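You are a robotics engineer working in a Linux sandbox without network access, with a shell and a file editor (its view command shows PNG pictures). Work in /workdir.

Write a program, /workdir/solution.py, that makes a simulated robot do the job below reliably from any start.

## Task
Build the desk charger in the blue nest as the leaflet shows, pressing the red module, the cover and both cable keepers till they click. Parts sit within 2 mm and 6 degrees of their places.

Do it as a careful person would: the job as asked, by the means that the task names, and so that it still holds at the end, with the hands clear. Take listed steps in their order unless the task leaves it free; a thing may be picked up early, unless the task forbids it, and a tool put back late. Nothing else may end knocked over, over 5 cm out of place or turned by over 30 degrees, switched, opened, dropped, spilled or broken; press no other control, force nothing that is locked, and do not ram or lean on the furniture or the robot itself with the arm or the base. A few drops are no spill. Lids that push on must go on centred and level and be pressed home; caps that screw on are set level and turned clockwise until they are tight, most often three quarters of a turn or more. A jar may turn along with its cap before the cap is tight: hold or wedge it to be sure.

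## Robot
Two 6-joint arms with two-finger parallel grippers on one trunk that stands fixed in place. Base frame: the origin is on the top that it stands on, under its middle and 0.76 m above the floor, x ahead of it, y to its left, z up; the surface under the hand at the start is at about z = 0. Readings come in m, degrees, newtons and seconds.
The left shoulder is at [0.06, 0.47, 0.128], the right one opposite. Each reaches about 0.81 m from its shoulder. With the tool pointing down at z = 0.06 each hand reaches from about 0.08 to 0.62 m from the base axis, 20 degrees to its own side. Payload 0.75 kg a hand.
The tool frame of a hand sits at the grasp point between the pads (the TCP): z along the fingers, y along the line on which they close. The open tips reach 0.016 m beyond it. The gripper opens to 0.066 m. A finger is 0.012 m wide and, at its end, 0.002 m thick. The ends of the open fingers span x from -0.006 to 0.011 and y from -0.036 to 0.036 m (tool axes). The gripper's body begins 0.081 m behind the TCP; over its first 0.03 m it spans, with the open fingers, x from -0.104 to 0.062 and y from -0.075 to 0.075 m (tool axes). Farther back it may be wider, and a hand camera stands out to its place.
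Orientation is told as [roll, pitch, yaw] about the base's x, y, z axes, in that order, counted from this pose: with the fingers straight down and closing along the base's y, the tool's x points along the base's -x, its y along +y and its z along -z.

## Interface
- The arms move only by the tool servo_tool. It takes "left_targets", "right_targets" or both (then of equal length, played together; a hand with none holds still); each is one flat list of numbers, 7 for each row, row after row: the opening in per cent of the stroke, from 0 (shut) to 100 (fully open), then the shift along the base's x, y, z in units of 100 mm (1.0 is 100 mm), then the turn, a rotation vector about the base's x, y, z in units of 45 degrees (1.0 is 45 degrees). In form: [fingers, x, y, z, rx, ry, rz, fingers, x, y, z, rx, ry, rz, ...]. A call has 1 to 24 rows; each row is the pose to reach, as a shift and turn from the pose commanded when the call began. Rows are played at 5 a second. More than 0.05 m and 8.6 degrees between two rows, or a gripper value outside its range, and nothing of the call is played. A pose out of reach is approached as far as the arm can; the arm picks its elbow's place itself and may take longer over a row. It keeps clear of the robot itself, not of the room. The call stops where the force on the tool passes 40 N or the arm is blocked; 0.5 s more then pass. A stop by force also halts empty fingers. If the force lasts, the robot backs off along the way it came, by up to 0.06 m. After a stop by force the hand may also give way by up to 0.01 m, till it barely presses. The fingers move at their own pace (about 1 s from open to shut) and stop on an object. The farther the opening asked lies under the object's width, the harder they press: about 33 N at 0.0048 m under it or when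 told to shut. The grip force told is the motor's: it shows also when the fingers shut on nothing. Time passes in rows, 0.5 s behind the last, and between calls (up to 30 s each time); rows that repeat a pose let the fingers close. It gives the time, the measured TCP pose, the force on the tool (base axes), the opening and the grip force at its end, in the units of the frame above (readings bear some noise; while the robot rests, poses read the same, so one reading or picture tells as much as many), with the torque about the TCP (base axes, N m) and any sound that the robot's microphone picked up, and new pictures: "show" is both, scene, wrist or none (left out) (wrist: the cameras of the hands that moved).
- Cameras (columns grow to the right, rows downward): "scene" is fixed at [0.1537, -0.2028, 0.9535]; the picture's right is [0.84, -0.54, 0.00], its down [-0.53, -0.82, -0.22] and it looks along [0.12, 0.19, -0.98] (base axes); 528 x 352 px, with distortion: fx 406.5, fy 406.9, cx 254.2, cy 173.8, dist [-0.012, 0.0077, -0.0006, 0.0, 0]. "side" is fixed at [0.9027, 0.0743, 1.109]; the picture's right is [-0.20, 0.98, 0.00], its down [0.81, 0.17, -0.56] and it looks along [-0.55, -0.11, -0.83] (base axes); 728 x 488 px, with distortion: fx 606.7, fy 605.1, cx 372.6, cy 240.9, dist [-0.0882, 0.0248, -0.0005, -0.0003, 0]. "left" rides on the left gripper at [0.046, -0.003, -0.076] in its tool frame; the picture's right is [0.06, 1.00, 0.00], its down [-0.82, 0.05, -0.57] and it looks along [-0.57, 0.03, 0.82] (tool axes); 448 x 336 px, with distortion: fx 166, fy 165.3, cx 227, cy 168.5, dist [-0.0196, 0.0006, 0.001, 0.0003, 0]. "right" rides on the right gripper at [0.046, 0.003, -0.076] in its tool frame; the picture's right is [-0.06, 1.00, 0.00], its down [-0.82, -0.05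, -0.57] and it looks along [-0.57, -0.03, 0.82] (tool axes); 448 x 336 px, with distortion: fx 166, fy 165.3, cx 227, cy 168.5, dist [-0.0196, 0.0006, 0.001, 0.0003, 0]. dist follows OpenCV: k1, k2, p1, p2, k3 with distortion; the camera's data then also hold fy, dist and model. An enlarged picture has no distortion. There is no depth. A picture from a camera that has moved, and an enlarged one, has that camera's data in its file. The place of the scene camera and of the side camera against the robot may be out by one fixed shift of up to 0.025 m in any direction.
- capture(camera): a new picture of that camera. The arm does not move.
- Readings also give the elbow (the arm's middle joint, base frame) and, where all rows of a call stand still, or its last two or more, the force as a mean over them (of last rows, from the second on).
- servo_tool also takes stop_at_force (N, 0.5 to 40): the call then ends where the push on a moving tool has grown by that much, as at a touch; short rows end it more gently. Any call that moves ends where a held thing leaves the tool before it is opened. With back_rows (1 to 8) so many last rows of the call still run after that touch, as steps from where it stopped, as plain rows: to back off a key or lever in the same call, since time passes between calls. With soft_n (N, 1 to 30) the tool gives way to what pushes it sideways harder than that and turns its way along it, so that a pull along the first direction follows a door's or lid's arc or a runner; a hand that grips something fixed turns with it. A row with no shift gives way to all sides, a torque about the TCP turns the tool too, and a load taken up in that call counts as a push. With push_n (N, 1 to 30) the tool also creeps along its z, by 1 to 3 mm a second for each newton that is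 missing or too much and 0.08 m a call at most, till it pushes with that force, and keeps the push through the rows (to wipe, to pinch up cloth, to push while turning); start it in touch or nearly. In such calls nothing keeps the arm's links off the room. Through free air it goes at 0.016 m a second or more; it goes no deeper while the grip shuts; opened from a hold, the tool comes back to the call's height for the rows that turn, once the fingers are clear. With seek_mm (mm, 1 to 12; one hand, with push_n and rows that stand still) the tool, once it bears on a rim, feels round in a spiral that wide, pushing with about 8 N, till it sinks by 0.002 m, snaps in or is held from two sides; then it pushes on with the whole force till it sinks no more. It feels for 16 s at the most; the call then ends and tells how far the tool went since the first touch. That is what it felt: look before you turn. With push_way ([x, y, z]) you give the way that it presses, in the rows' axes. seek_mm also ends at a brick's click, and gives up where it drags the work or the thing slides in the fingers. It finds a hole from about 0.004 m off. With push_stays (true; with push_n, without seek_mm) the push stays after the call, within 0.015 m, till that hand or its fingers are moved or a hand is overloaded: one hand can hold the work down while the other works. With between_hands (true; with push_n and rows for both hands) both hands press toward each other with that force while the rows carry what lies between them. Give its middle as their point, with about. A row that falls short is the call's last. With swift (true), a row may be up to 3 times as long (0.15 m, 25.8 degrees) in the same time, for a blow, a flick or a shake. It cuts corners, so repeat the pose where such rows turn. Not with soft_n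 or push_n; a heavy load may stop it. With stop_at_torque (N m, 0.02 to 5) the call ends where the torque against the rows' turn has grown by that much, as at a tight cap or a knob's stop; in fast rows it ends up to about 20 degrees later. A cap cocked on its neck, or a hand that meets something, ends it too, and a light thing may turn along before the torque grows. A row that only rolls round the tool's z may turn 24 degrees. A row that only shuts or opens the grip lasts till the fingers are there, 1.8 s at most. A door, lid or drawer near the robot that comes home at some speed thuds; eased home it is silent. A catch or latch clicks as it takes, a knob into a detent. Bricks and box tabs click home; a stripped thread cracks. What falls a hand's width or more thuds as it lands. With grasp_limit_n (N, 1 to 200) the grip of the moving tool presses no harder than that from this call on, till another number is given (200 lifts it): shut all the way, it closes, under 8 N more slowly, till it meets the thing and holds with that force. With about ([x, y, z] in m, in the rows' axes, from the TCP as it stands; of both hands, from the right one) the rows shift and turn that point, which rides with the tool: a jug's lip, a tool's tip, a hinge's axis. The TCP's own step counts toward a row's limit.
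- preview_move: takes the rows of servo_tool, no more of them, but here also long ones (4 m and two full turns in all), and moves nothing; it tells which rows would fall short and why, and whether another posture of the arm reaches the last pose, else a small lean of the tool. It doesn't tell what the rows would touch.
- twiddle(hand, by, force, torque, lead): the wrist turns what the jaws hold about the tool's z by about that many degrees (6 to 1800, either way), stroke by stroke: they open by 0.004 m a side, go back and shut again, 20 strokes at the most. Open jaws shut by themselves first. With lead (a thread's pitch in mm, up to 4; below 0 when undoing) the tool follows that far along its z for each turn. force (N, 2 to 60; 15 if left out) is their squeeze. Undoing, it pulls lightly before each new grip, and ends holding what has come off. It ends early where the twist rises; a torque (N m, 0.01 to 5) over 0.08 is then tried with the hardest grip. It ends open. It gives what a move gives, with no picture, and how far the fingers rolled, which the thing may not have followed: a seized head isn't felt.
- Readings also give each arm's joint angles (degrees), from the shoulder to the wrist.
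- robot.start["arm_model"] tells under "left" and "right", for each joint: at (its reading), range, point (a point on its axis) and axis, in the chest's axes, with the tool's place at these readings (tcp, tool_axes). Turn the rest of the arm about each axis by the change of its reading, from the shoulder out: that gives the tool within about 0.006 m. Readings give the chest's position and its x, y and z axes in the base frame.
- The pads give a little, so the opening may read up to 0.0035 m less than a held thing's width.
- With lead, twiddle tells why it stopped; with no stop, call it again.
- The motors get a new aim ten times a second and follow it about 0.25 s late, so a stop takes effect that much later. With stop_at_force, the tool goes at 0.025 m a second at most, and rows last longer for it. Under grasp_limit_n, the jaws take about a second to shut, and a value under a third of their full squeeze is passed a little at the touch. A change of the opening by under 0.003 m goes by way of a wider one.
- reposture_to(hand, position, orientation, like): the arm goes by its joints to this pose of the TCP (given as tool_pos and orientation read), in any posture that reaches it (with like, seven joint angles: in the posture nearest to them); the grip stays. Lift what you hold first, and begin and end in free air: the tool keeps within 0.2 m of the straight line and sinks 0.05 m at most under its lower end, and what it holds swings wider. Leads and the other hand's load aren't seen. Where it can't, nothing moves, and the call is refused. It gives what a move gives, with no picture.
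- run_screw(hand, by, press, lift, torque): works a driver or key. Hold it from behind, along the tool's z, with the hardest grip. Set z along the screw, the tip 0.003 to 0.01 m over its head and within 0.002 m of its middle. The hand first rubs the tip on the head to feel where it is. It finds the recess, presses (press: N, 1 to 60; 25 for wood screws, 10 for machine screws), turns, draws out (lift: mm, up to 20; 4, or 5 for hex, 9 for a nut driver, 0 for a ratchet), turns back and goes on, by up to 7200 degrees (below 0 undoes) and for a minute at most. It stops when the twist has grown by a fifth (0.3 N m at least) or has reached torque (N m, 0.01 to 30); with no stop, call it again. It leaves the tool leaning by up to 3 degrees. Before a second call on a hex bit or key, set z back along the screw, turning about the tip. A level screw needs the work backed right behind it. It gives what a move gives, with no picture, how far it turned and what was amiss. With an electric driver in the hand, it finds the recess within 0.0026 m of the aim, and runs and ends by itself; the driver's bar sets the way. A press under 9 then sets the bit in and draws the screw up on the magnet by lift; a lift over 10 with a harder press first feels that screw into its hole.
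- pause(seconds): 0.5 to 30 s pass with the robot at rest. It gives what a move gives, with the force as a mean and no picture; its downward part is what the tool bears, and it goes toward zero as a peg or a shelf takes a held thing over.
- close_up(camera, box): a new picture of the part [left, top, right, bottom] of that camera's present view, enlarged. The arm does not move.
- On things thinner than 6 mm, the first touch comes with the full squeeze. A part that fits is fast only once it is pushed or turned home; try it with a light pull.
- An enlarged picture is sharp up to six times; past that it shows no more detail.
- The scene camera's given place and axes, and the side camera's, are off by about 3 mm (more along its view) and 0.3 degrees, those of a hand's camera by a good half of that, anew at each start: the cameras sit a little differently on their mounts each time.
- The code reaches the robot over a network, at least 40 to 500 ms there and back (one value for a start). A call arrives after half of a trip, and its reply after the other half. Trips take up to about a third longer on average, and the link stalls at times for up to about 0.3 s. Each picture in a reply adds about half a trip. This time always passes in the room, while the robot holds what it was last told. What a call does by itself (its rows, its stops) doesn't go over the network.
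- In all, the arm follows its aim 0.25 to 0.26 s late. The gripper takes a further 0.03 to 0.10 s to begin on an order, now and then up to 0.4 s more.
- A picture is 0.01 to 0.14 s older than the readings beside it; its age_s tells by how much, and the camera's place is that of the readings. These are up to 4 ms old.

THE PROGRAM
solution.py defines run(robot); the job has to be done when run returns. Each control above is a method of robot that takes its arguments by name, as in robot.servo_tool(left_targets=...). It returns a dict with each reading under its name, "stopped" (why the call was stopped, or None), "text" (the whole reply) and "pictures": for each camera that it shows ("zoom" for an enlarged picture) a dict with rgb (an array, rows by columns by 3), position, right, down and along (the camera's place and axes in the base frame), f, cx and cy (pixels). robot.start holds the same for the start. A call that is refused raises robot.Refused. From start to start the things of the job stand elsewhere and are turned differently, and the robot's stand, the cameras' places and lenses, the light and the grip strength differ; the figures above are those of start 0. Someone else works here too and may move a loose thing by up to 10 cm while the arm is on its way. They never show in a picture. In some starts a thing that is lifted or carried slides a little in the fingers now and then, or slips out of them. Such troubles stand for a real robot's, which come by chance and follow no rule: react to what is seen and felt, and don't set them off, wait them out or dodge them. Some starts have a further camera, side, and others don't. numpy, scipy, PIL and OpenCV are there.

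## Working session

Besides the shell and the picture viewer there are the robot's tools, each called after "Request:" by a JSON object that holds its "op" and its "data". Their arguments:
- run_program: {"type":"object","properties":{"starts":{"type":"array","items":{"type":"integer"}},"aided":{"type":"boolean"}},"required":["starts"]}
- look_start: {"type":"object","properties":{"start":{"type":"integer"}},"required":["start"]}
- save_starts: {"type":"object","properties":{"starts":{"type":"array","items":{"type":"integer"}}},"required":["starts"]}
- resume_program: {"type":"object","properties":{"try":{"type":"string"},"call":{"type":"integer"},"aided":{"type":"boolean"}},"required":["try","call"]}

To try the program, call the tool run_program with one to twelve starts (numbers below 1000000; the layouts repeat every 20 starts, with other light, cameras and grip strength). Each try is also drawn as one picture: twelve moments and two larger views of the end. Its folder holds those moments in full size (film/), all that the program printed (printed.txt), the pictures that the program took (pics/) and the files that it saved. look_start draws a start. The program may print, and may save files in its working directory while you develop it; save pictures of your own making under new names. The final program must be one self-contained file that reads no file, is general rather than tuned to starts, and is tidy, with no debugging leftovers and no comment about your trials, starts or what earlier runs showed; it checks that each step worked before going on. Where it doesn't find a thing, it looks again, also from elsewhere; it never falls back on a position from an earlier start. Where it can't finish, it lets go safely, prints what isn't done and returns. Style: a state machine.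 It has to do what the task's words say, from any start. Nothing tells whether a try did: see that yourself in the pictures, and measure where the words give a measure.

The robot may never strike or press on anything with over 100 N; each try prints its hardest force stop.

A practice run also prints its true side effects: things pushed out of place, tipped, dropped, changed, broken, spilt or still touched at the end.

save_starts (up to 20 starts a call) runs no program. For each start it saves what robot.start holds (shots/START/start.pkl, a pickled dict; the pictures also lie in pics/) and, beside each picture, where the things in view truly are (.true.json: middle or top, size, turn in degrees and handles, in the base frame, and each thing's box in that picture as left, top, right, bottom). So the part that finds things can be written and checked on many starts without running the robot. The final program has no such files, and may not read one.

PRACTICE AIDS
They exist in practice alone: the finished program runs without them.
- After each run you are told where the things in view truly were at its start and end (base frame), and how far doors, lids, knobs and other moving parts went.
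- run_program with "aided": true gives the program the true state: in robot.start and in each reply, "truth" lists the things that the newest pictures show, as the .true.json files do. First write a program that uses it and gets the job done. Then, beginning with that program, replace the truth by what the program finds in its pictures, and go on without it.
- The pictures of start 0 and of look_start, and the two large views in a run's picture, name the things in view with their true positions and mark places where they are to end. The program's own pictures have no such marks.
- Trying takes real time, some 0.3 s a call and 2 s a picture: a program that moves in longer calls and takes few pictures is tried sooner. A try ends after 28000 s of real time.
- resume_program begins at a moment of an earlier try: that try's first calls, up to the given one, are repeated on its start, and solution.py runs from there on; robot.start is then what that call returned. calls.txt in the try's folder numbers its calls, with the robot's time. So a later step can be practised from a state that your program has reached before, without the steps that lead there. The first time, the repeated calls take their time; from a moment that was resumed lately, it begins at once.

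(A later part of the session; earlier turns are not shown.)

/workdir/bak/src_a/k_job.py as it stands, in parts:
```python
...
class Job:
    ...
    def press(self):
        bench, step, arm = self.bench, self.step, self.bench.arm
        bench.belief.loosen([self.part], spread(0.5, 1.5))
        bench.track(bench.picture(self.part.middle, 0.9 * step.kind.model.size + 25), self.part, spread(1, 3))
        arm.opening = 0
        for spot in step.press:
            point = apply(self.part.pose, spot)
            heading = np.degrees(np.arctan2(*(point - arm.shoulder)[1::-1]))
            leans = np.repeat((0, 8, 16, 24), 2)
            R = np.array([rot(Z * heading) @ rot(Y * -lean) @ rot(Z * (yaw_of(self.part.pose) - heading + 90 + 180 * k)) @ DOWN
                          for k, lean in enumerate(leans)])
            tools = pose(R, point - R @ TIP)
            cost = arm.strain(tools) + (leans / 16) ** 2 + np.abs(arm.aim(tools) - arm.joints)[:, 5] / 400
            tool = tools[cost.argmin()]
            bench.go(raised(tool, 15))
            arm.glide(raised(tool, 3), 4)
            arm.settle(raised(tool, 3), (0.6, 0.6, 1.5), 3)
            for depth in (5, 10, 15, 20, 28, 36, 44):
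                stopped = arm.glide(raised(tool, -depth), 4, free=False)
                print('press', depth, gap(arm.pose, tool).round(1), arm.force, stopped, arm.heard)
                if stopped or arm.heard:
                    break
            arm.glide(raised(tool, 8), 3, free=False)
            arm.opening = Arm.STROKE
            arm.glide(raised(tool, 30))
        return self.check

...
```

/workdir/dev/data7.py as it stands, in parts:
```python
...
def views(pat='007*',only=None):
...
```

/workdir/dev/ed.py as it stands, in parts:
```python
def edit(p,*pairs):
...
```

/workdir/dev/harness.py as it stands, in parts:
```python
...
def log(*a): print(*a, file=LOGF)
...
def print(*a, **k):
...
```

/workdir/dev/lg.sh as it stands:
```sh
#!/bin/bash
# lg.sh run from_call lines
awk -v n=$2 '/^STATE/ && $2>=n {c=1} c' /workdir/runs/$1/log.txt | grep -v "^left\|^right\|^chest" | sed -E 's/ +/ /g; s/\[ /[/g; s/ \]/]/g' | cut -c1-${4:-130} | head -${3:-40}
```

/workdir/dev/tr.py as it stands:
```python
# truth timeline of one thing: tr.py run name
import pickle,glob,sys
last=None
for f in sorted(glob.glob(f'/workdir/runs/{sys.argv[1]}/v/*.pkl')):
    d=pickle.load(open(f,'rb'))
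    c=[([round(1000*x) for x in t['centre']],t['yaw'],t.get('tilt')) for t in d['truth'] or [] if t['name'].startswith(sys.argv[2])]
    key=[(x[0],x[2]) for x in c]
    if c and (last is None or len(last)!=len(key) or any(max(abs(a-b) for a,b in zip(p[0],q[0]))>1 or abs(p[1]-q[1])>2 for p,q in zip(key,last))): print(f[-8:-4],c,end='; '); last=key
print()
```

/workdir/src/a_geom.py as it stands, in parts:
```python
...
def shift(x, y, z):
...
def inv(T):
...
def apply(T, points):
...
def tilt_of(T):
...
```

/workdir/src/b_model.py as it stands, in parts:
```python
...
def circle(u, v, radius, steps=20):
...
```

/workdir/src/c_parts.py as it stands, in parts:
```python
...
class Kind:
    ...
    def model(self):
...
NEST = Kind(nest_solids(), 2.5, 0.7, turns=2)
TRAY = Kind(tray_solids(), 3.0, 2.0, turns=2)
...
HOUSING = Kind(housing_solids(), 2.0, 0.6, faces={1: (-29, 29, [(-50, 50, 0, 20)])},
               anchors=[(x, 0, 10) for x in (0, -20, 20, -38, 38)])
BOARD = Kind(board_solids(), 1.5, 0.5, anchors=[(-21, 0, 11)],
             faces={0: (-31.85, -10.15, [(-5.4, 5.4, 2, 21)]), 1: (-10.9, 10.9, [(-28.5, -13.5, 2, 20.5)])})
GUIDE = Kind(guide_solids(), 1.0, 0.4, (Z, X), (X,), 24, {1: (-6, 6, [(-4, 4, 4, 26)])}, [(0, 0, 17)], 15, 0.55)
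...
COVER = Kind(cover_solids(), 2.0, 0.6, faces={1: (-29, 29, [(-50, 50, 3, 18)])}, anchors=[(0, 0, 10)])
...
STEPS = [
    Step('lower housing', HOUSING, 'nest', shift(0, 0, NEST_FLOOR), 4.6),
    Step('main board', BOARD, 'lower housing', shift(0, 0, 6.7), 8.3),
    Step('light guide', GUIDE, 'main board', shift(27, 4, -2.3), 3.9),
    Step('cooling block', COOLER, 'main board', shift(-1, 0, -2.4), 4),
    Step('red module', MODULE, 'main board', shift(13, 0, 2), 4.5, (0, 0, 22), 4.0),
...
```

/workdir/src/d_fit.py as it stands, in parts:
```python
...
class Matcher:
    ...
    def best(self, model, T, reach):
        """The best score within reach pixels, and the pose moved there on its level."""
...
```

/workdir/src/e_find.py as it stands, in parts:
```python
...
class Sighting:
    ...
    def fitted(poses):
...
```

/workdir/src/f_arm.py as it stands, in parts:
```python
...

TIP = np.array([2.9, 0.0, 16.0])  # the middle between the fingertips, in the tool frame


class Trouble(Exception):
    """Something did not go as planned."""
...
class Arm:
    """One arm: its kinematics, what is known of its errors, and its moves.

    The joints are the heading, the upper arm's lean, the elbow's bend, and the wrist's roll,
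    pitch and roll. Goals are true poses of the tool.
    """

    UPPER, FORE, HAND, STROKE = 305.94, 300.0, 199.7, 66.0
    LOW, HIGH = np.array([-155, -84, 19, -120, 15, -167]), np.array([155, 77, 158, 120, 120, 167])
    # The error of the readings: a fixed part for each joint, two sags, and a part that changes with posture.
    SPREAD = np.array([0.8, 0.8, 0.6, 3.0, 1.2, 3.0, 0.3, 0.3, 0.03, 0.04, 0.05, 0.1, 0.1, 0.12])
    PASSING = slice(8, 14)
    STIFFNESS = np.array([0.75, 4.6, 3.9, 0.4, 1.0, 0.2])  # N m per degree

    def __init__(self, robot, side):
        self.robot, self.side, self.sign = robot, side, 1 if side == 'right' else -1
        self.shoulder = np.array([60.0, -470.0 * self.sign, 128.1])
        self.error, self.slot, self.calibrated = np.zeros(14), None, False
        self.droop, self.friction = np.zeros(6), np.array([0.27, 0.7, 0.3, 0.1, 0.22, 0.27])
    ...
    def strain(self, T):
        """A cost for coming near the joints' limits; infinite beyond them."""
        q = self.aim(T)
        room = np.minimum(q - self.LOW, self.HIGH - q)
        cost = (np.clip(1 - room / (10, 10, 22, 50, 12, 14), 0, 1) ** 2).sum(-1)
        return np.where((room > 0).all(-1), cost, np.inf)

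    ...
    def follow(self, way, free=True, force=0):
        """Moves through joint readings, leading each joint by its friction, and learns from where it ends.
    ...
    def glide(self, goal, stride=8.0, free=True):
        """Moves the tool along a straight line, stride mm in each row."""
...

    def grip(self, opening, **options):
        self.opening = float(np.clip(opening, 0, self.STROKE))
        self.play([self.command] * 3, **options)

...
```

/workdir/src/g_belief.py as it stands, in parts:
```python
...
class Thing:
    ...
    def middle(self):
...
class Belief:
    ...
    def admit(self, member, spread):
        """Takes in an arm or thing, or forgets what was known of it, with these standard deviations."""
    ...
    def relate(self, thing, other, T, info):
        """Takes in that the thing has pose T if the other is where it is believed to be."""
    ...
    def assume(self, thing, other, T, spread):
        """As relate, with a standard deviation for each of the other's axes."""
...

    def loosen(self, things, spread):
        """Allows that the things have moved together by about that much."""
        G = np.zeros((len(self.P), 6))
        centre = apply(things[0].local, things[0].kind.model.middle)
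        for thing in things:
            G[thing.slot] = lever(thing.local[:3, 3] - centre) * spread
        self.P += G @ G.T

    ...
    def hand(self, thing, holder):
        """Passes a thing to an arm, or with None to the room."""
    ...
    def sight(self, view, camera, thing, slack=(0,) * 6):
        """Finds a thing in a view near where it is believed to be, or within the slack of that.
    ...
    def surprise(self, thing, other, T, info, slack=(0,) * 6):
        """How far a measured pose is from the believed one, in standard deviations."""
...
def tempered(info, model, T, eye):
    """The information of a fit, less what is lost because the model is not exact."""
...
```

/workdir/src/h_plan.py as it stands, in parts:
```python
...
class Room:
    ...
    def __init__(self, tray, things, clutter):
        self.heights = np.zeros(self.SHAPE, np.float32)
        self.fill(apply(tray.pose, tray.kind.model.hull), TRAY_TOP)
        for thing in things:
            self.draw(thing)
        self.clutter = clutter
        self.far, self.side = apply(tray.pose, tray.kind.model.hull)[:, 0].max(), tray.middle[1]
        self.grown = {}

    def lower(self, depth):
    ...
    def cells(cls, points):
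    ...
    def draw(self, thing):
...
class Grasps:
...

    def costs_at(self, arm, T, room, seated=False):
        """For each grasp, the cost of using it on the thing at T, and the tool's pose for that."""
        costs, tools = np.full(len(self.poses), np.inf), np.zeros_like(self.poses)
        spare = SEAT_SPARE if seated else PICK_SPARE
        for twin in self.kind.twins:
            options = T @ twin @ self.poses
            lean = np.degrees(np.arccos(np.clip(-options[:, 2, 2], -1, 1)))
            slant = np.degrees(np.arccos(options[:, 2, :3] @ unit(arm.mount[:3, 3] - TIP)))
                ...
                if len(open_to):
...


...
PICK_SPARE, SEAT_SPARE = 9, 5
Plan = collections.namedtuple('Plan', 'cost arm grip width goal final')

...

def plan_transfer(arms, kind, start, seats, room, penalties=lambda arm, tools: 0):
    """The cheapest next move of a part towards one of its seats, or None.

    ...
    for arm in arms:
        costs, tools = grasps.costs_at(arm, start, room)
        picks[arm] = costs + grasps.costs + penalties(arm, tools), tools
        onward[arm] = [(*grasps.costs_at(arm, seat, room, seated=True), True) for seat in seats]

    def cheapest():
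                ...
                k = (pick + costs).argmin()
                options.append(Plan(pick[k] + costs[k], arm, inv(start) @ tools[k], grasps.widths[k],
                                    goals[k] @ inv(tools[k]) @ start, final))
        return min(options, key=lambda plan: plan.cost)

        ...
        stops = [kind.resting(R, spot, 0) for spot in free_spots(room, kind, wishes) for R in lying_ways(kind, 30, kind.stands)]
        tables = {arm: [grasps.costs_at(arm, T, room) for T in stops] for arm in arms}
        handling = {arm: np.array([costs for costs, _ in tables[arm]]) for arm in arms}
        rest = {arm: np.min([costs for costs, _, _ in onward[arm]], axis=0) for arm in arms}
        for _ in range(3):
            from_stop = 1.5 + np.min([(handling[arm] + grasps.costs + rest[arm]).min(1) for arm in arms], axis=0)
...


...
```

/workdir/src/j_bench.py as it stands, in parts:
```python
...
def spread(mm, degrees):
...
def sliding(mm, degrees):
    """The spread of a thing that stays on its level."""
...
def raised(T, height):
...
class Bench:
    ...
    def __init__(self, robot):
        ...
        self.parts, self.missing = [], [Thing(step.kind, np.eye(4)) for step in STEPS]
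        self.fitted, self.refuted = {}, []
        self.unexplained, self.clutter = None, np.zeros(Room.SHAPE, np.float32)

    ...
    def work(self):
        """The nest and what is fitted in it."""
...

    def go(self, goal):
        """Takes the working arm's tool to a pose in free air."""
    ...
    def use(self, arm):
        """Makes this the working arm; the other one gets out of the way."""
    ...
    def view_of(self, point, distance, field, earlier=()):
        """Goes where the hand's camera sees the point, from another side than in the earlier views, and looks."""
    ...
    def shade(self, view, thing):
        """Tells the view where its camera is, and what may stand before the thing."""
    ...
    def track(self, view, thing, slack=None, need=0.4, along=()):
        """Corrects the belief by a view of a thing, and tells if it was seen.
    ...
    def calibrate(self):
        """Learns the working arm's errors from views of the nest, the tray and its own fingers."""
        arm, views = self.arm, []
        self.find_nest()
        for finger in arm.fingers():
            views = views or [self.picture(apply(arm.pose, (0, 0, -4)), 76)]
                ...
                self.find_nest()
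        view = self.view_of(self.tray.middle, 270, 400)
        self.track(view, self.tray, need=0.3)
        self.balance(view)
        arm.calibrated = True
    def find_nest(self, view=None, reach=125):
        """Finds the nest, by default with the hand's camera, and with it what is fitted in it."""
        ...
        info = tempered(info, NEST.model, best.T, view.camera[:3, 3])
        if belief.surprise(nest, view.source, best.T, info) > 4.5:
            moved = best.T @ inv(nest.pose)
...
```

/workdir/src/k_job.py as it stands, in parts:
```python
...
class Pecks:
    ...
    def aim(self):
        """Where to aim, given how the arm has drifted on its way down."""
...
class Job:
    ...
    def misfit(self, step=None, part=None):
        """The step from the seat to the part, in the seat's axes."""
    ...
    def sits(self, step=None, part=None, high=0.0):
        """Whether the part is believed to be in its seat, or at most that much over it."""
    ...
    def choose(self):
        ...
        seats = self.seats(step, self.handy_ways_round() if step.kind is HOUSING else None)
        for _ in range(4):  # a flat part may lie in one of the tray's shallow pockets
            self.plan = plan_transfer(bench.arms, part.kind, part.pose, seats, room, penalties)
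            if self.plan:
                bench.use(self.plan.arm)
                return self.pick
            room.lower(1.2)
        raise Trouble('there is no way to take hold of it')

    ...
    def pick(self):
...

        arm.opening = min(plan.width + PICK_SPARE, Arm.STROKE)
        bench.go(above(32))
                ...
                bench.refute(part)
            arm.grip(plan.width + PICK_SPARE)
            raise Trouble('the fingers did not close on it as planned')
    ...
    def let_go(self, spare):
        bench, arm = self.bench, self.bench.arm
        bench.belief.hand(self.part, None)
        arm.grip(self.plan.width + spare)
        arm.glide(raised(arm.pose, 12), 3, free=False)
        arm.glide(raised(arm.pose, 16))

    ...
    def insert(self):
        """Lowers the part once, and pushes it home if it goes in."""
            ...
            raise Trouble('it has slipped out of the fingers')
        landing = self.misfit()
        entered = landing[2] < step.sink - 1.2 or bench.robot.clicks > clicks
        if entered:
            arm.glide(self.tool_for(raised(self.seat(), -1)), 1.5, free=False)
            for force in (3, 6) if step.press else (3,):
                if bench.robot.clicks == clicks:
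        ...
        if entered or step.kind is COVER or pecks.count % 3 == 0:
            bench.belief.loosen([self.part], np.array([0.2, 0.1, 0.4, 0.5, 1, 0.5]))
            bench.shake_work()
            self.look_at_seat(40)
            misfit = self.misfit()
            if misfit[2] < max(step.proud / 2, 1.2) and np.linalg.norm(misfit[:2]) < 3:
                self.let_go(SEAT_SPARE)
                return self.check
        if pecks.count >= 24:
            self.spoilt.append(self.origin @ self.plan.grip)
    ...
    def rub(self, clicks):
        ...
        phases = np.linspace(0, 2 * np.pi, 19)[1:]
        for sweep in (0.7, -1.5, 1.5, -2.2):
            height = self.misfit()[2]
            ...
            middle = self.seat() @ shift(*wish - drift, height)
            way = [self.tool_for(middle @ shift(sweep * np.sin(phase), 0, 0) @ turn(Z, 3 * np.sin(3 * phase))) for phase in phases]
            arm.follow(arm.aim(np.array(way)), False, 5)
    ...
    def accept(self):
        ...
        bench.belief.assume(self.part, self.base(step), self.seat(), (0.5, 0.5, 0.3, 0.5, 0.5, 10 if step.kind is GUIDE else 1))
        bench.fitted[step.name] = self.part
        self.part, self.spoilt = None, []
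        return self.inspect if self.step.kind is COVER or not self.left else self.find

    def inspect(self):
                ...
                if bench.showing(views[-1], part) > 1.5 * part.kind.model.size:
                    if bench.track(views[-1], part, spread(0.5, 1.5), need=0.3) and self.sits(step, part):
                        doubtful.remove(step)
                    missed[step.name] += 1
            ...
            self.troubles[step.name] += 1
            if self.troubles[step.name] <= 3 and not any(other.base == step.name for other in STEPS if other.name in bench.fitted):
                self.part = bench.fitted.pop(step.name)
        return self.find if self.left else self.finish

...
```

```bash
cd /workdir; cat > dev/stat.py <<'E'
import glob,sys,re,collections
steps=['lower housing','main board','light guide','cooling block','red module','mains inlet','orange port block','blue port block','top cover','first cable keeper','second cable keeper']
for f in sorted(glob.glob(f'/workdir/runs/{sys.argv[1]}/log.txt')):
    c=collections.Counter(); p=collections.Counter(); tr=[]; t=0
    for l in open(f):
        m=re.match(r'STATE (\d+) (.*) (\w+) t=(\d+)',l)
        if m:
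            t=m[4]
            if m[3]=='insert': c[m[2]]+=1
            if m[3]=='pick': p[m[2]]+=1
        if l.startswith('>>') and 'END' not in l: tr.append(l[3:].strip()[:45])
    print(f.split('/')[-2].replace('_start',' '),' '.join('%2d%s'%(c[s],"'"*(p[s]-1)) for s in steps),'t',t,[x for x in tr if 'built' not in x][:3])
E
python dev/stat.py '02[78]*'
```

```text
027 200  2'  1  2  1  1'  1  3  3''  1  1  1 t 1161 []
027 203  1  1  2  1'  2  1  3  2'  3'  1  1'' t 1246 []
027 204  3  1  8'''  2  2''  0  0  0  0  0  0 t 1458 ['red module: it is not in the fingers as it sh', 'light guide: it may have come loose', 'red module: it is not where it was let go']
027 207  3  1  1  4''  1  2  1  2  1  1  1 t 953 ['cooling block: the fingers did not close on i']
027 208  2  1  1  1'  1'  1  1'  3  1  1  1 t 915 []
027 210  1  1  1  3  2'  2  2  2  1  1  1'' t 1160 []
027 211  1  1  1 90'''''''''''''  0  0  0  0  0  0  0 t 3193 ['cooling block: its place is not where it was', 'cooling block: it does not go in', 'cooling block: it does not go in']
027 212  1  1  1  6'  1'  2  1  1  1  1''  1 t 1106 []
027 213  1  6  1  2  1'  8 21 11  1'  1  1 t 1448 ['top cover: the left hand was stopped on its w', 'top cover: the work is not where it was', 'top cover: the work is not where it was']
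027 214  1  1'  1  1  1'  2  1  1  1  1  2 t 996 []
027 216  1  1  1  1''  1'  2  4  1  1  1  1 t 850 ['cooling block: it is no longer where it was s']
027 218  1  1  1  1'  1''  1  8''  2''  1  1  1 t 1377 []
028 204  3  1  1  2  2'  3  1'  1  1  1  3 t 1209 []
028 221  1  1  2'  4'  2''  1  5  2  1  1  1 t 1241 ['lower housing: it does not sit in its place', 'light guide: it is not in the fingers as it s', 'red module: it is no longer where it was seen']
028 222  1  1  1  2'  1  6 12  1  1  1  1 t 924 []
028 224  1  1  7' 25''  7''  3  2''  2  1  1  7 t 2006 ['light guide: its place is not where it was', 'cooling block: its place is not where it was', 'cooling block: it does not go in']
028 225  1'  1  2  3'  1'  1'  2  4  1  1  1 t 1089 ['lower housing: it is no longer where it was s']
028 226  1  1  1  2  1''  1  5  1  1  1  1 t 967 ['red module: the left hand was stopped on its ']
028 229  1  1'  1  1  1'  1  1 27'''  0  0  0 t 1565 ['main board: something is in the way of the fi', 'blue port block: it does not sit in its place', 'blue port block: its place is not where it wa']
028 231  3  1  1  3'  2'  4  3  2 21  1  1 t 1578 []
028 233  1  2  1'  1  1'  3  2  3  1  1  1 t 924 ['light guide: something is in the way of the f']
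028 235  1  1  3  8  2' 13  7  3'  1  1  1'' t 1194 []
028 237  1  1  1 18'  2'  2  2  1  2  1  1 t 1101 []
028 239  1  1  1  2  2'  3  1  3  0  0  0 t 1093 ['light guide: it may have come loose', 'light guide: there is no way to take hold of ', 'light guide: there is no way to take hold of ']
```

```bash
cd /workdir; n=$(grep 'STATE.*blue port block align' runs/028_start229/log.txt | head -1 | cut -d' ' -f2); dev/lg.sh 028_start229 $n 80 130 | grep -v 'NEST\|BOARD'; python dev/tr.py 028_start229 blue | cut -c1-700
```

```text
STATE 336 blue port block align t=693 real=1310
 track 0337 BLUE_PORT OK sup [0.55 0.56] inn [1.68 -0. -1.45 -0.39 -4.2 0.05] z 1.1
 track 0337 HOUSING OK sup [0.68 0.68] inn [0.07 0.45 0.07 -0.26 0.12 0.19] z 1.2
 mv 338 l free to [209.82 1.26 70.82] miss [-0.03 -0.33 0.] F [0.7 -2.6 -1.1] w 17.0
 track 0339 BLUE_PORT OK sup [0.62 0.63] inn [0.28 -0.14 0.5 -0.51 -0.69 -0.18] z 1.3
 track 0339 HOUSING OK sup [0.63] inn [-0.13 -0.08 -0.04 -0.02 0.71 0.1] z 2.4
STATE 339 blue port block insert t=696 real=1321
 mv 340 l cont to [209.29 2.46 68.73] miss [-0.4 0.73 -0.26] F [-0.5 1.7 -0.7] w 17.0
 mv 341 l free to [209.99 1.04 69.03] miss [0.3 -0.69 0.04] F [2.3 -6.3 0.] w 17.0
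 mv 342 l cont to [209.69 1.08 64.93] miss [0. -0.63 1.95] F [3.6 -5.6 3.8] w 17.0
 misfit [0.68 -0.08 11.65 -0.07 -0.21 -0.16]
 mv 343 l cont to [211.7 1.01 62.76] miss [2.03 -0.67 10.47] F [-0.7 4.9 9.4] w 17.0
 bear 3 [211.8 1.12 62.76] F [2.8 -1.9 10.3]
 track 0345 BLUE_PORT OK sup [0.51 0.56] inn [-3.34 -0.13 2.3 -0. 9.87 -0.32] z 4.2
 track 0345 HOUSING OK sup [0.5] inn [0.44 0.08 0.5 0.17 0.19 -0.22] z 2.5
 misfit [0.41 2.71 9.69 0.36 0.41 -0.31]
STATE 345 blue port block insert t=707 real=1350
 mv 346 l cont to [211.36 2.92 64.94] miss [1.54 0.41 -3.64] F [2.7 -4.4 -2.2] w 17.0
 mv 347 l free to [210.56 3.11 66.84] miss [0.74 0.6 -1.73] F [-0.8 2.6 -2.2] w 17.0
 mv 348 l cont to [212.06 2.15 62.37] miss [2.25 -0.34 -0.2] F [1.2 -1.8 -0.5] w 17.0
 misfit [0.14 2.39 9.43 0.41 -0.17 0.19]
 mv 349 l cont to [211.86 1.61 56.58] miss [2.07 -0.37 4.71] F [-4. 6.4 1.4] w 17.0
 bear 3 [211.96 1.61 56.39] F [-1.4 3.5 6.3]
 track 0351 BLUE_PORT OK sup [0.49 0.57] inn [-3.6 -0.69 1.83 -1.44 9.74 0.22] z 2.9
 track 0351 HOUSING NO sup [0.37] inn [0.02 -0.08 1.3 0.2 -0.23 -0.01] z -1.0
 misfit [0.21 2.9 4.35 0.76 0.4 -0.05]
STATE 351 blue port block insert t=718 real=1388
 mv 352 l cont to [211.27 3.5 64.28] miss [2.39 0.82 -3.57] F [3.8 -5.6 -2.4] w 17.0
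 mv 353 l free to [210.98 2.5 65.1] miss [2.09 -0.18 -2.75] F [5.3 -10.8 -1.4] w 17.0
 mv 354 l cont to [208.57 2.74 61.9] miss [-0.3 0.08 0.06] F [0.8 -2. -1.8] w 17.0
 misfit [-0.72 -0.9 9.74 0.06 0.08 -0.01]
 mv 355 l cont to [208.37 1.8 55.52] miss [-1.16 -0.31 4.37] F [-4.1 9.6 -0.6] w 17.0
 bear 3 [208.27 1.92 53.74] F [3.3 -5.9 6.2]
 track 0357 BLUE_PORT OK sup [0.5 0.62] inn [-3.87 -0.95 1.3 -2.22 10.35 -0.07] z 2.5
 track 0357 HOUSING NO sup [0.31 0.32] inn [-3.7 -0.73 1. -0.83 0.36 0.25] z 4.4
 misfit [-0.01 -1.39 1.11 -1.39 -0.21 -0.26]
 mv 359 l cont to [208.69 1.75 65.36] miss [-0.09 -0.61 0.19] F [3.1 -5.9 -0.3] w 22.9
 mv 360 l free to [209.1 0.9 81.33] miss [0.41 -0.85 -0.02] F [4.5 -11.1 1.] w 22.9
STATE 360 blue port block check t=736 real=1441
 mv 361 l free to [201.48 12.87 91.79] miss [-1.96 -0.7 0.54] F [1.6 -5.5 1.3] w 66.0
 track 0362 HOUSING NO sup [0.28] inn [-0.2 -0.99 -0.02 -0.15 0.12 -0.02] z -1.0
 track 0362 BLUE_PORT OK sup [0.67 0.67] inn [-2.4 -0.21 -0.4 0.07 2.87 0.12] z 3.1
 mv 363 l free to [191.24 -1.55 93.49] miss [-1.6 1.1 1.46] F [-1.2 3. -1.3] w 66.0
 track 0364 HOUSING NO sup [0.27] inn [-1.18 0.08 1.35 -0.55 1.31 0.16] z -1.0
 track 0364 BLUE_PORT OK sup [0.69 0.68] inn [-0.86 -0.49 0.71 -0.99 2.38 0.29] z 2.4
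 misfit [0.09 -3.3 0.74 -4.74 -0.29 -0.1]
>> blue port block: it does not sit in its place
STATE 364 blue port block recover t=742 real=1453
 mv 365 l cont to [191.15 -0.2 125.2] miss [-0.01 0.55 1.11] F [-1.9 4.7 -1.8] w 66.0
STATE 365 blue port block review t=746 real=1457
 mv 367 l free to [-113.47 368.6 197.73] miss [0.71 -0.31 0.08] F [5.1 3.5 -3.8] w 66.0
 track top TRAY OK sup [0.78] inn [-0.05 0.38 1.99 0.02 -0.04 -0.01] z 1.4
 nest [182.8 48.95 10.46] moved [-0.07 0.14 0.01 0.05 0.01 -0.]
 mv 377 l free to [177.18 73.77 172.89] miss [-1.44 0.28 -1.53] F [0.6 0.4 -1.1] w 66.0
 nest [182.87 48.94 10.46] moved [0.07 -0.01 0. 0.01 0. -0.01]
STATE 378 blue port block inspect t=763 real=1487
 mv 379 l free to [181.95 56.86 100.28] miss [0.49 -1.6 2.15] F [1. -3.8 0.1] w 66.0
 track 0380 HOUSING NO sup [0.3 0.52] inn [-4.73 0.05 3.18 -0.24 1.26 -0.1] z 6.8
 track 0380 HOUSING OK sup [0.31 0.45] inn [-3.03 0.55 2.77 0.37 -2.61 -0.] z 4.1
 misfit [0.46 0.07 0.27 -0.12 -0.07 -0.17]
 misfit [0.42 -1.37 -0.34 0.08 0.13 0.27]
 track 0380 GUIDE OK sup [0.66 0.69] inn [-2.78 0.41 3.72 -3.3 5.12 -0.27] z 3.0
 misfit [-0.01 -0.38 0.15 -0.02 0.03 -0.48]
0017 [([340, 96, 23], -159.0, 0)]; 0335 [([339, 96, 57], -159.0, 1)]; 0337 [([198, -1, 74], -84.0, 1)]; 0339 [([198, -1, 52], -84.0, 3)]; 0345 [([200, -1, 44], -84.0, 10)]; 0351 [([200, 0, 38], -84.0, 10)]; 0357 [([196, 0, 36], -84.0, 10)]; 0362 [([196, 0, 34], -85.0, 5)]; 0396 [([197, 0, 69], -84.0, 5)]; 0398 [([199, 0, 74], -85.0, 2)]; 0400 [([197, 1, 49], -84.0, 2)]; 0403 [([194, 0, 59], -84.0, 7)]; 0421 [([198, 1, 41], -83.0, 44)]; 0439 [([201, 0, 74], -84.0, 45)]; 0441 [([197, 0, 72], -84.0, 1)]; 0443 [([198, -1, 49], -84.0, 1)]; 0446 [([198, 1, 67], -83.0, 44)]; 0464 [([199, 1, 41], -83.0, 44)]; 0484 [([202, -1, 77], -83.0,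 44)]; 0486 [([195, 1, 73], -84.0, 2)]; 0488 [([196, 1, 49], -8
```

```bash
cd /workdir; python - <<'E'
import glob,re,collections
tot=collections.Counter(); no=collections.defaultdict(list)
for f in sorted(glob.glob('runs/02[78]*/log.txt')):
    st=None
    for l in open(f):
        m=re.match(r'STATE (\d+) (.*) (\w+) t=',l)
        if m: st=(m[2],m[3]); continue
        m=re.match(r'\s+track (\d+) (HOUSING|BOARD|NEST|COVER) (OK|NO) sup \[([^\]]*)\]',l)
        if m and st[0]!='lower housing' and st[1] in('align','insert','check','inspect','press'):
            ph='cover' if st[0]=='top cover' else 'keep' if 'keeper' in st[0] else 'pre'
            tot[m[2],ph]+=1
            if m[3]=='NO': no[m[2],ph].append((f.split('/')[1][-3:],int(m[1]),max(map(float,m[4].split()))))
for k in sorted(tot):
    by=collections.defaultdict(list)
    for r,n,s in no[k]: by[r].append('%d:%.2f'%(n,s))
    print(k,tot[k],len(no[k]),' '.join(r+'='+','.join(v[:3])+('..%d'%len(v) if len(v)>3 else '') for r,v in by.items())[:700])
E
```

```text
('BOARD', 'cover') 92 23 200=495:0.32,497:0.40 203=389:0.30,391:0.34,449:0.39 207=435:0.38 208=410:0.19,412:0.38 213=678:0.31,680:0.32 218=526:0.35,528:0.38 204=421:0.31 222=400:0.31 226=394:0.20 231=414:0.27,416:0.38,470:0.23..6 233=414:0.29,416:0.37
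('BOARD', 'pre') 1068 72 200=475:0.35 203=299:0.39 204=340:0.38,391:0.38,395:0.39..4 208=282:0.37 211=306:0.13 213=419:0.36 216=288:0.39 221=466:0.40 222=363:0.38 224=125:0.15,127:0.12,137:0.14..11 225=325:0.36 229=309:0.39,316:0.37,357:0.29..45 235=452:0.39 237=358:0.37 239=312:0.39
('COVER', 'cover') 163 0 
('COVER', 'keep') 204 21 200=573:0.89 203=481:0.71 207=478:0.80,480:0.82 208=443:0.73 210=535:0.82 212=470:0.74 214=491:0.72 216=431:0.74 218=561:0.71 204=456:0.62,509:0.78 221=614:0.81 224=1065:0.53,1086:0.58,1089:0.78..4 225=466:0.78 226=472:0.89 231=634:0.75 237=510:0.58
('HOUSING', 'cover') 128 18 203=419:0.56 207=454:0.39 208=427:0.89,429:0.66 210=412:0.52,428:0.56 212=413:0.68 213=613:0.33 214=422:0.77,424:0.64 216=415:0.80 204=421:0.37,439:0.57,441:0.60 221=553:0.27 224=998:0.32,1014:0.81 225=451:0.79
('HOUSING', 'keep') 70 37 203=481:0.78,483:0.67 207=522:0.75 210=460:0.88 212=470:0.86,481:0.73,513:0.84 214=491:0.47,495:0.61 216=477:0.30 218=609:0.44 204=456:0.65,458:0.36,509:0.60..6 221=571:0.54 222=439:0.63 224=1033:0.84,1035:0.63,1091:0.60..5 225=468:0.63 226=447:0.84,476:0.62 231=634:0.72,636:0.50 233=501:0.70,503:0.66 235=536:0.59,616:0.37 237=510:0.37,512:0.40,520:0.24..4
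('HOUSING', 'pre') 1073 78 200=176:0.66,459:0.33 203=113:0.57,118:0.65 207=406:0.32 208=367:0.32 211=306:0.01 218=96:0.65,102:0.52 204=102:0.53,287:0.50,298:0.52..5 222=138:0.71,338:0.79,363:0.57..4 224=125:0.39,229:0.24,286:0.36..7 225=146:0.63,356:0.61 226=344:0.52 229=351:0.37,357:0.32,362:0.28..41 231=376:0.32,385:0.23,390:0.40 233=171:0.72 235=332:0.57,440:0.65 237=140:0.64,153:0.56,368:0.45
('NEST', 'cover') 162 21 203=387:0.26,389:0.56,451:0.48 207=433:0.36 212=396:0.68,398:0.69 213=539:0.37,556:0.37,573:0.37..4 214=405:0.57,406:0.57 216=400:0.66 204=423:0.57 221=536:0.65,538:0.65 224=1000:0.57 226=396:0.56 231=468:0.31 235=488:0.66,490:0.62
('NEST', 'keep') 183 14 203=494:0.87,565:0.85 208=454:0.88,456:0.92 214=456:0.82 216=475:0.87 218=574:0.90 222=447:0.92,479:0.73 224=1077:0.36 226=445:0.78,447:0.79 233=501:0.80 237=522:0.74
('NEST', 'pre') 1033 67 200=227:0.74,305:0.75,382:0.92 204=342:0.69,348:0.50,476:0.76..4 208=210:0.93,262:0.90,335:0.73 210=129:0.86,135:0.83,140:0.68..4 211=147:0.73,306:0.07 212=143:0.84,214:0.63,271:0.66..4 213=153:0.80,159:0.75,207:0.70 214=176:0.89,285:0.74 216=218:0.66,267:0.70 218=188:0.92,194:0.92 221=123:0.80,191:0.66,204:0.72..8 222=132:0.86,204:0.74,276:0.87 224=149:0.45,884:0.45,938:0.76 225=160:0.72,229:0.71,358:0.81 226=127:0.85,267:0.81 229=345:0.93 231=106:0.64,147:0.66,152:0.71..5 233=173:0.74,223:0.70,276:0.78 235=128:0.91,208:0.67,210:0.69..5 237=140:0.79,291:0.64,341:0.71 239=162:0.88,169:0.85
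```

```bash
cd /workdir; cp -r src bak/src_g; cat dev/ed.py; python - <<'E'
import sys; sys.path.insert(0,'dev')
from ed import *
edit('src/f_arm.py',
("SPREAD = np.array([0.8, 0.8,","SPREAD = np.array([1.1, 0.8,"),
('''        """A cost for coming near the joints' limits; infinite beyond them."""
        q = self.aim(T)
        room = np.minimum(q - self.LOW, self.HIGH - q)
        cost = (np.clip(1 - room / (10, 10, 22, 50, 12, 14), 0, 1) ** 2).sum(-1)
''','''        """A cost for coming near the joints' limits, or near the pole with the forearm; infinite if too near."""
        q, span = self.aim(T), (T[..., :3, 3] - T[..., :3, 2] * self.HAND - self.shoulder)[..., :2]
        share = np.clip(-span @ self.shoulder[:2] / (span * span).sum(-1), 0, 1)
        pole = np.linalg.norm(self.shoulder[:2] + share[..., None] * span, axis=-1, keepdims=True)
        room = np.concatenate([np.minimum(q - self.LOW, self.HIGH - q), pole - 50], -1)
        cost = (np.clip(1 - room / (10, 10, 22, 50, 12, 14, 35), 0, 1) ** 2).sum(-1)
'''),
('''    def grip(self, opening, **options):''','''    def relax(self):
        """Stays where it is, without pushing."""
        self.follow([self.joints], free=False)

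    def grip(self, opening, **options):'''),
("TIP = np.array([2.9, 0.0, 16.0])  # the middle between the fingertips, in the tool frame",
 "TIP = np.array([2.9, 0.0, 16.0])  # the middle between the fingertips, in the tool frame\nPAD = TIP - 4 * Z  # the point about which a held part swivels"))
edit('src/g_belief.py',
('''    def loosen(self, things, spread):
        """Allows that the things have moved together by about that much."""
        G = np.zeros((len(self.P), 6))
        centre = apply(things[0].local, things[0].kind.model.middle)
''','''    def loosen(self, things, spread, centre=None):
        """Allows that the things have moved together by about that much, by default round the first one's middle."""
        G = np.zeros((len(self.P), 6))
        if centre is None:
            centre = apply(things[0].local, things[0].kind.model.middle)
'''))
edit('src/h_plan.py',
('''        for thing in things:
            self.draw(thing)
        self.clutter = clutter
''','''        self.clutter = clutter.copy()
        for thing in things:
            self.draw(thing)
            if thing.kind is GUIDE and tilt_of(thing.pose) < 20:  # it falls over at a touch, so it is given a wide berth
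                cv2.circle(self.clutter, self.cells(thing.middle)[::-1].tolist(), 8, float(thing.middle[2] + 10), -1)
'''),
('''    def costs_at(self, arm, T, room, seated=False):
        """For each grasp, the cost of using it on the thing at T, and the tool's pose for that."""
        costs, tools = np.full(len(self.poses), np.inf), np.zeros_like(self.poses)
        spare = SEAT_SPARE if seated else PICK_SPARE
''','''    def costs_at(self, arm, T, room, spare, seated=False):
        """For each grasp, the cost of using it on the thing at T, and the tool's pose for that.

        spare: how much wider than the thing the fingers are to open there.
        """
        costs, tools = np.full(len(self.poses), np.inf), np.zeros_like(self.poses)
'''),
("'cost arm grip width goal final'","'cost arm grip width spare goal final'"),
("def plan_transfer(arms, kind, start, seats, room, penalties=lambda arm, tools: 0):","def plan_transfer(arms, kind, start, seats, room, spare=PICK_SPARE, penalties=lambda arm, tools: 0):"),
("grasps.costs_at(arm, start, room)","grasps.costs_at(arm, start, room, spare)"),
("grasps.costs_at(arm, seat, room, seated=True)","grasps.costs_at(arm, seat, room, min(spare, SEAT_SPARE), seated=True)"),
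("grasps.widths[k],\n","grasps.widths[k], spare,\n"),
("grasps.costs_at(arm, T, room) for","grasps.costs_at(arm, T, room, PICK_SPARE) for"))
edit('src/j_bench.py',
("self.fitted, self.refuted = {}, []","self.fitted, self.riders, self.refuted = {}, {}, []"),
('''    def go(self, goal):''','''    def built_on(self, name):
        """The names of the parts that are fitted to this one, or to those."""
        names = [name]
        for step in STEPS:
            if step.base in names and step.name in self.fitted:
                names.append(step.name)
        return names[1:]

    def unfit(self, name):
        """Counts a part as loose again. What is built on it rides along till it is back in place."""
        part = self.fitted.pop(name)
        for other in self.built_on(name):
            rider = self.riders[other] = self.fitted.pop(other)
            rider.holder, rider.local = part, inv(part.pose) @ rider.pose
            self.belief.admit(rider, spread(0, 0))
        return part

    def fit(self, step, part):
        """Counts a part as fitted, and with it those that rode on it."""
        self.fitted[step.name] = part
        for name, rider in list(self.riders.items()):
            if rider.holder is part:
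                rider.holder, rider.local = None, rider.pose
                self.belief.admit(rider, spread(30, 10))
                self.belief.assume(rider, part, rider.pose, spread(0.4, 0.7))
                self.fitted[name] = self.riders.pop(name)

    def go(self, goal):'''),
('''        arm, views = self.arm, []
        self.find_nest()
''','''        arm, tray, views = self.arm, self.tray, []
        self.belief.loosen(self.work(), sliding(20, 6))
        self.find_nest()
'''),
('''        view = self.view_of(self.tray.middle, 270, 400)
        self.track(view, self.tray, need=0.3)
''','''        view = self.view_of(tray.middle, 270, 400)
        self.shade(view, tray)
        T, support, info = self.belief.sight(view, arm.camera, tray, sliding(4, 1))
        if support > 0.5:
            self.belief.relate(tray, arm.camera, T, tempered(info, TRAY.model, T, view.camera[:3, 3]))
'''))
edit('src/k_job.py',
('''        for _ in range(4):  # a flat part may lie in one of the tray's shallow pockets
            self.plan = plan_transfer(bench.arms, part.kind, part.pose, seats, room, penalties)
            if self.plan:
                bench.use(self.plan.arm)
                return self.pick
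            room.lower(1.2)
''','''        for depth in range(4):  # a flat part may lie in one of the tray's shallow pockets
            for spare in (PICK_SPARE, 3.5):
                self.plan = plan_transfer(bench.arms, part.kind, part.pose, seats, room, spare, penalties)
                if self.plan:
                    bench.use(self.plan.arm)
                    return self.pick
            room.lower(1.2)
'''.replace('for depth in','for _ in')),
("min(plan.width + PICK_SPARE, Arm.STROKE)","min(plan.width + plan.spare, Arm.STROKE)"),
("arm.grip(plan.width + PICK_SPARE)","arm.grip(plan.width + plan.spare)"),
('''        bench.belief.hand(self.part, None)
        arm.grip(self.plan.width + spare)
''','''        bench.belief.hand(self.part, None)
        arm.relax()
        arm.grip(self.plan.width + min(spare, self.plan.spare))
'''),
('''        landing = self.misfit()
''','''        landing = self.misfit()
        if landing[2] > step.sink + 12:
            self.spoilt.append(self.origin @ self.plan.grip)
            raise Trouble('it cannot be brought down to its place')
'''),
('''np.array([0.2, 0.1, 0.4, 0.5, 1, 0.5]))
''','''np.array([0.2, 0.1, 0.4, 0.5, 2.5, 0.5]), PAD)
'''),
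('''            if misfit[2] < max(step.proud / 2, 1.2) and np.linalg.norm(misfit[:2]) < 3:
                self.let_go(SEAT_SPARE)
                return self.check
''','''            if misfit[2] < max(step.proud / 2, step.sink - 5, 1.2) and np.linalg.norm(misfit[:2]) < 3:
                self.let_go(SEAT_SPARE)
                return self.check
            if entered:
                arm.glide(raised(arm.pose, max(step.sink + 2 - misfit[2], 2)), 2, free=False)
'''),
('''        for sweep in (0.7, -1.5, 1.5, -2.2):''','''        direction = Y if self.pecks.count % 2 else X
        for sweep in (0.7, -1.5, 1.5, -2.2):'''),
("shift(sweep * np.sin(phase), 0, 0)","shift(*sweep * np.sin(phase) * direction)"),
('''        bench.fitted[step.name] = self.part
        self.part, self.spoilt = None, []
        return self.inspect if self.step.kind is COVER or not self.left else self.find
''','''        bench.fit(step, self.part)
        self.part, self.spoilt = None, []
        return self.inspect if self.step.kind is COVER or bench.built_on(step.name) or not self.left else self.find
'''),
('''                    if bench.track(views[-1], part, spread(0.5, 1.5), need=0.3) and self.sits(step, part):
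''','''                    along = [bench.fitted[name] for name in bench.built_on(step.name)]
                    slack = spread(2.5, 2.5) if step.kind is HOUSING else spread(0.5, 1.5)
                    if bench.track(views[-1], part, slack, 0.3, along) and self.sits(step, part):
'''),
('''            if self.troubles[step.name] <= 3 and not any(other.base == step.name for other in STEPS if other.name in bench.fitted):
                self.part = bench.fitted.pop(step.name)
''','''            if self.troubles[step.name] <= 3:
                self.part = bench.unfit(step.name)
'''))
E
grep -n "def tilt_of" -A3 src/a_geom.py; grep -n "bench.fit\b\|self\.fit\b\| fit(" src/*.py | head; cat dev/fake.py | head -60
```

```text
def edit(p,*pairs):
    s=open(p).read()
    for a,b in pairs:
        assert s.count(a)==1,(p,a,s.count(a)); s=s.replace(a,b)
    open(p,'w').write(s)
def between(p,a,b,new):
    s=open(p).read(); i=s.index(a); j=s.index(b,i) if b else len(s); open(p,'w').write(s[:i]+new+s[j:])
99:def tilt_of(T):
100-    return float(np.degrees(np.arccos(np.clip(T[2, 2], -1, 1))))
src/d_fit.py:144:def fit(model, T, views, widths=(5, 3, 1.6, 1.0), prior=None, most=500):
src/j_bench.py:68:    def fit(self, step, part):
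src/j_bench.py:163:            unmoved = fit(model, thing.pose, [view], (1.6, 1.0), (thing.pose, firm))[1]
src/j_bench.py:195:            T, _, info = fit(model, seen.T, [view], (1.0,), (seen.T, np.diag(1 / spread(1, 2) ** 2)))
src/j_bench.py:255:            T, _, info = fit(NEST.model, T, [view], (4, 2.5, 1.6, 1.0), (T, np.diag(1 / spread(5, 2) ** 2)))
src/k_job.py:412:        bench.fit(step, self.part)
# smoke test of the cover experiment / insert code with a fake ideal robot
import sys,os,pickle,numpy as np
os.makedirs('/tmp/fake',exist_ok=True); os.chdir('/tmp/fake')
exec(open('/workdir/solution.py').read())
class Fake:
    class Refused(Exception): pass
    start=pickle.load(open('/workdir/shots/0/start.pkl','rb'))
    def __init__(s): s.state={k:v for k,v in s.start.items() if k!='pictures'}; s.T={}
    def rep(s):
        for side,T in s.T.items():
            s.state[side+'_tool_pos']=T[:3,3]/1000; s.state[side+'_orientation']=Rotation.from_matrix(T[:3,:3]@DOWN).as_euler('xyz',degrees=True)
        return dict(s.state,stopped=None,text='')
    def servo_tool(s,left_targets=None,right_targets=None,**k):
        side='left' if left_targets else 'right'; rows=np.reshape(left_targets or right_targets,(-1,7)); assert len(rows)<=24
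        a=[a for a in JOB.bench.arms if a.side==side][0]
        C=nudged(a.command,rows[-1,1:]*(100,100,100,45,45,45)); q=a.inverse(C); s.T[side]=a.forward(q-a.offset(q))
        s.state[side+'_grip_width']=max(rows[-1,0]*.00066,JOB.plan.width/1000); return s.rep()
    def reposture_to(s,**k): return s.rep()
ROBOT=Counted(Fake()); JOB=job=Job(ROBOT); b=job.bench
b.tray.local=shift(395,0,0)@turn(Z,90); b.nest.local=shift(190,0,0)
for t in (b.tray,b.nest): b.belief.admit(t,spread(1,1))
n=int(sys.argv[1])
for st,p in zip(STEPS[:n+1],list(b.missing)):
    b.enter(p,job.seats(st)[0],b.nest)
    if st is not STEPS[n]: b.fitted[st.name]=p
job.part=p; job.plan=plan_transfer(b.arms,p.kind,p.pose,[p.pose],b.room(without=p)); b.arm=arm=job.plan.arm
arm.note(p.pose@job.plan.grip); arm.command=arm.reading; arm.width=job.plan.width; b.belief.hand(p,arm); job.pecks=Pecks(); job.origin=p.pose
Job.look_at_seat=lambda *a:True
s=job.align
for _ in range(4):
    print(s.__name__); s=s()
    if s.__name__ not in('align','insert'): break
print(s.__name__,ROBOT.n)
```

```bash
cd /workdir; export OMP_NUM_THREADS=1 OPENBLAS_NUM_THREADS=1; python - <<'E'
import sys; sys.path.insert(0,'dev')
from ed import *
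edit('src/j_bench.py',
("        self.belief.loosen(self.work(), sliding(20, 6))\n",""),
("        if belief.surprise(nest, view.source, best.T, info) > 4.5:","        if not self.arm.calibrated or belief.surprise(nest, view.source, best.T, info) > 4.5:"),
("def unfit(self, name)","def mark_loose(self, name)"),("def fit(self, step, part)","def mark_fitted(self, step, part)"))
edit('src/k_job.py',("bench.fit(step","bench.mark_fitted(step"),("bench.unfit(","bench.mark_loose("))
E
python dev/mk.py limit=6000 && python dev/fake.py 8 && python dev/fake.py 7; cat dev/t_plan2.py
```

```text
align
insert
insert
insert
insert 26
align
insert
insert
insert
insert 17
exec(open('/workdir/dev/rep.py').read())
A=[Arm(FR,s) for s in ('left','right')]
def layout(n):
    out,cl=pickle.load(open('/workdir/dev/lay%d.pkl'%n,'rb')); th=[]
    for name,T,t in out:
        k=KINDS[name]; mid=apply(T,k.model.middle)
        if t['tilt']<3 and tilt_of(T)>3:
            if tilt_of(T)>135: T=T@k.flips[0]
            T=pose(aligning(T[:3,2],Z)@T[:3,:3]); T=shift(*(mid-apply(T,k.model.middle)))@T
        th.append(Thing(k,T))
    return th,cl.astype(np.float32)
def chain(th,cl,part,seats):
    out=[]; T=part.pose
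    for _ in range(5):
        room=Room(th[0],[t for t in th[1:] if t is not part],cl)
        for low in range(4):
            p=plan_transfer(A,part.kind,T,seats,room,lambda a,t:0)
            if p: break
            room.lower(1.2)
        if p is None: out.append('NONE'); break
        out.append('%.1f%s%d/%d'%(p.cost,p.arm.side[0],180-tilt_of(T@p.grip),180-tilt_of(p.goal@p.grip))+('z%d'%apply(p.grip,TIP)[2] if part.kind is MODULE else '')); T=p.goal
        if p.final: break
    return '>'.join(out)
if __name__=='__main__':
  which=sys.argv[1].split(',')
  for n in map(int,sys.argv[2:]):
    for twin in (0,1):
        th,cl=layout(n); base={'nest':th[1].pose@NEST.twins[twin]}; left=th[2:]; row=[]
        for st in STEPS:
            part=next(t for t in left if t.kind is st.kind); left.remove(part); seat=base[st.base]@st.seat
            if NM[id(st.kind)] in which or which==['all']: row.append(NM[id(st.kind)][:3]+' '+chain(th,cl,part,[seat]))
            part.local=base[st.name]=seat
        print(n,'nest %d,%d yaw %d'%(*th[1].middle[:2],yaw_of(base['nest'])),' | '.join(row),flush=True)
```

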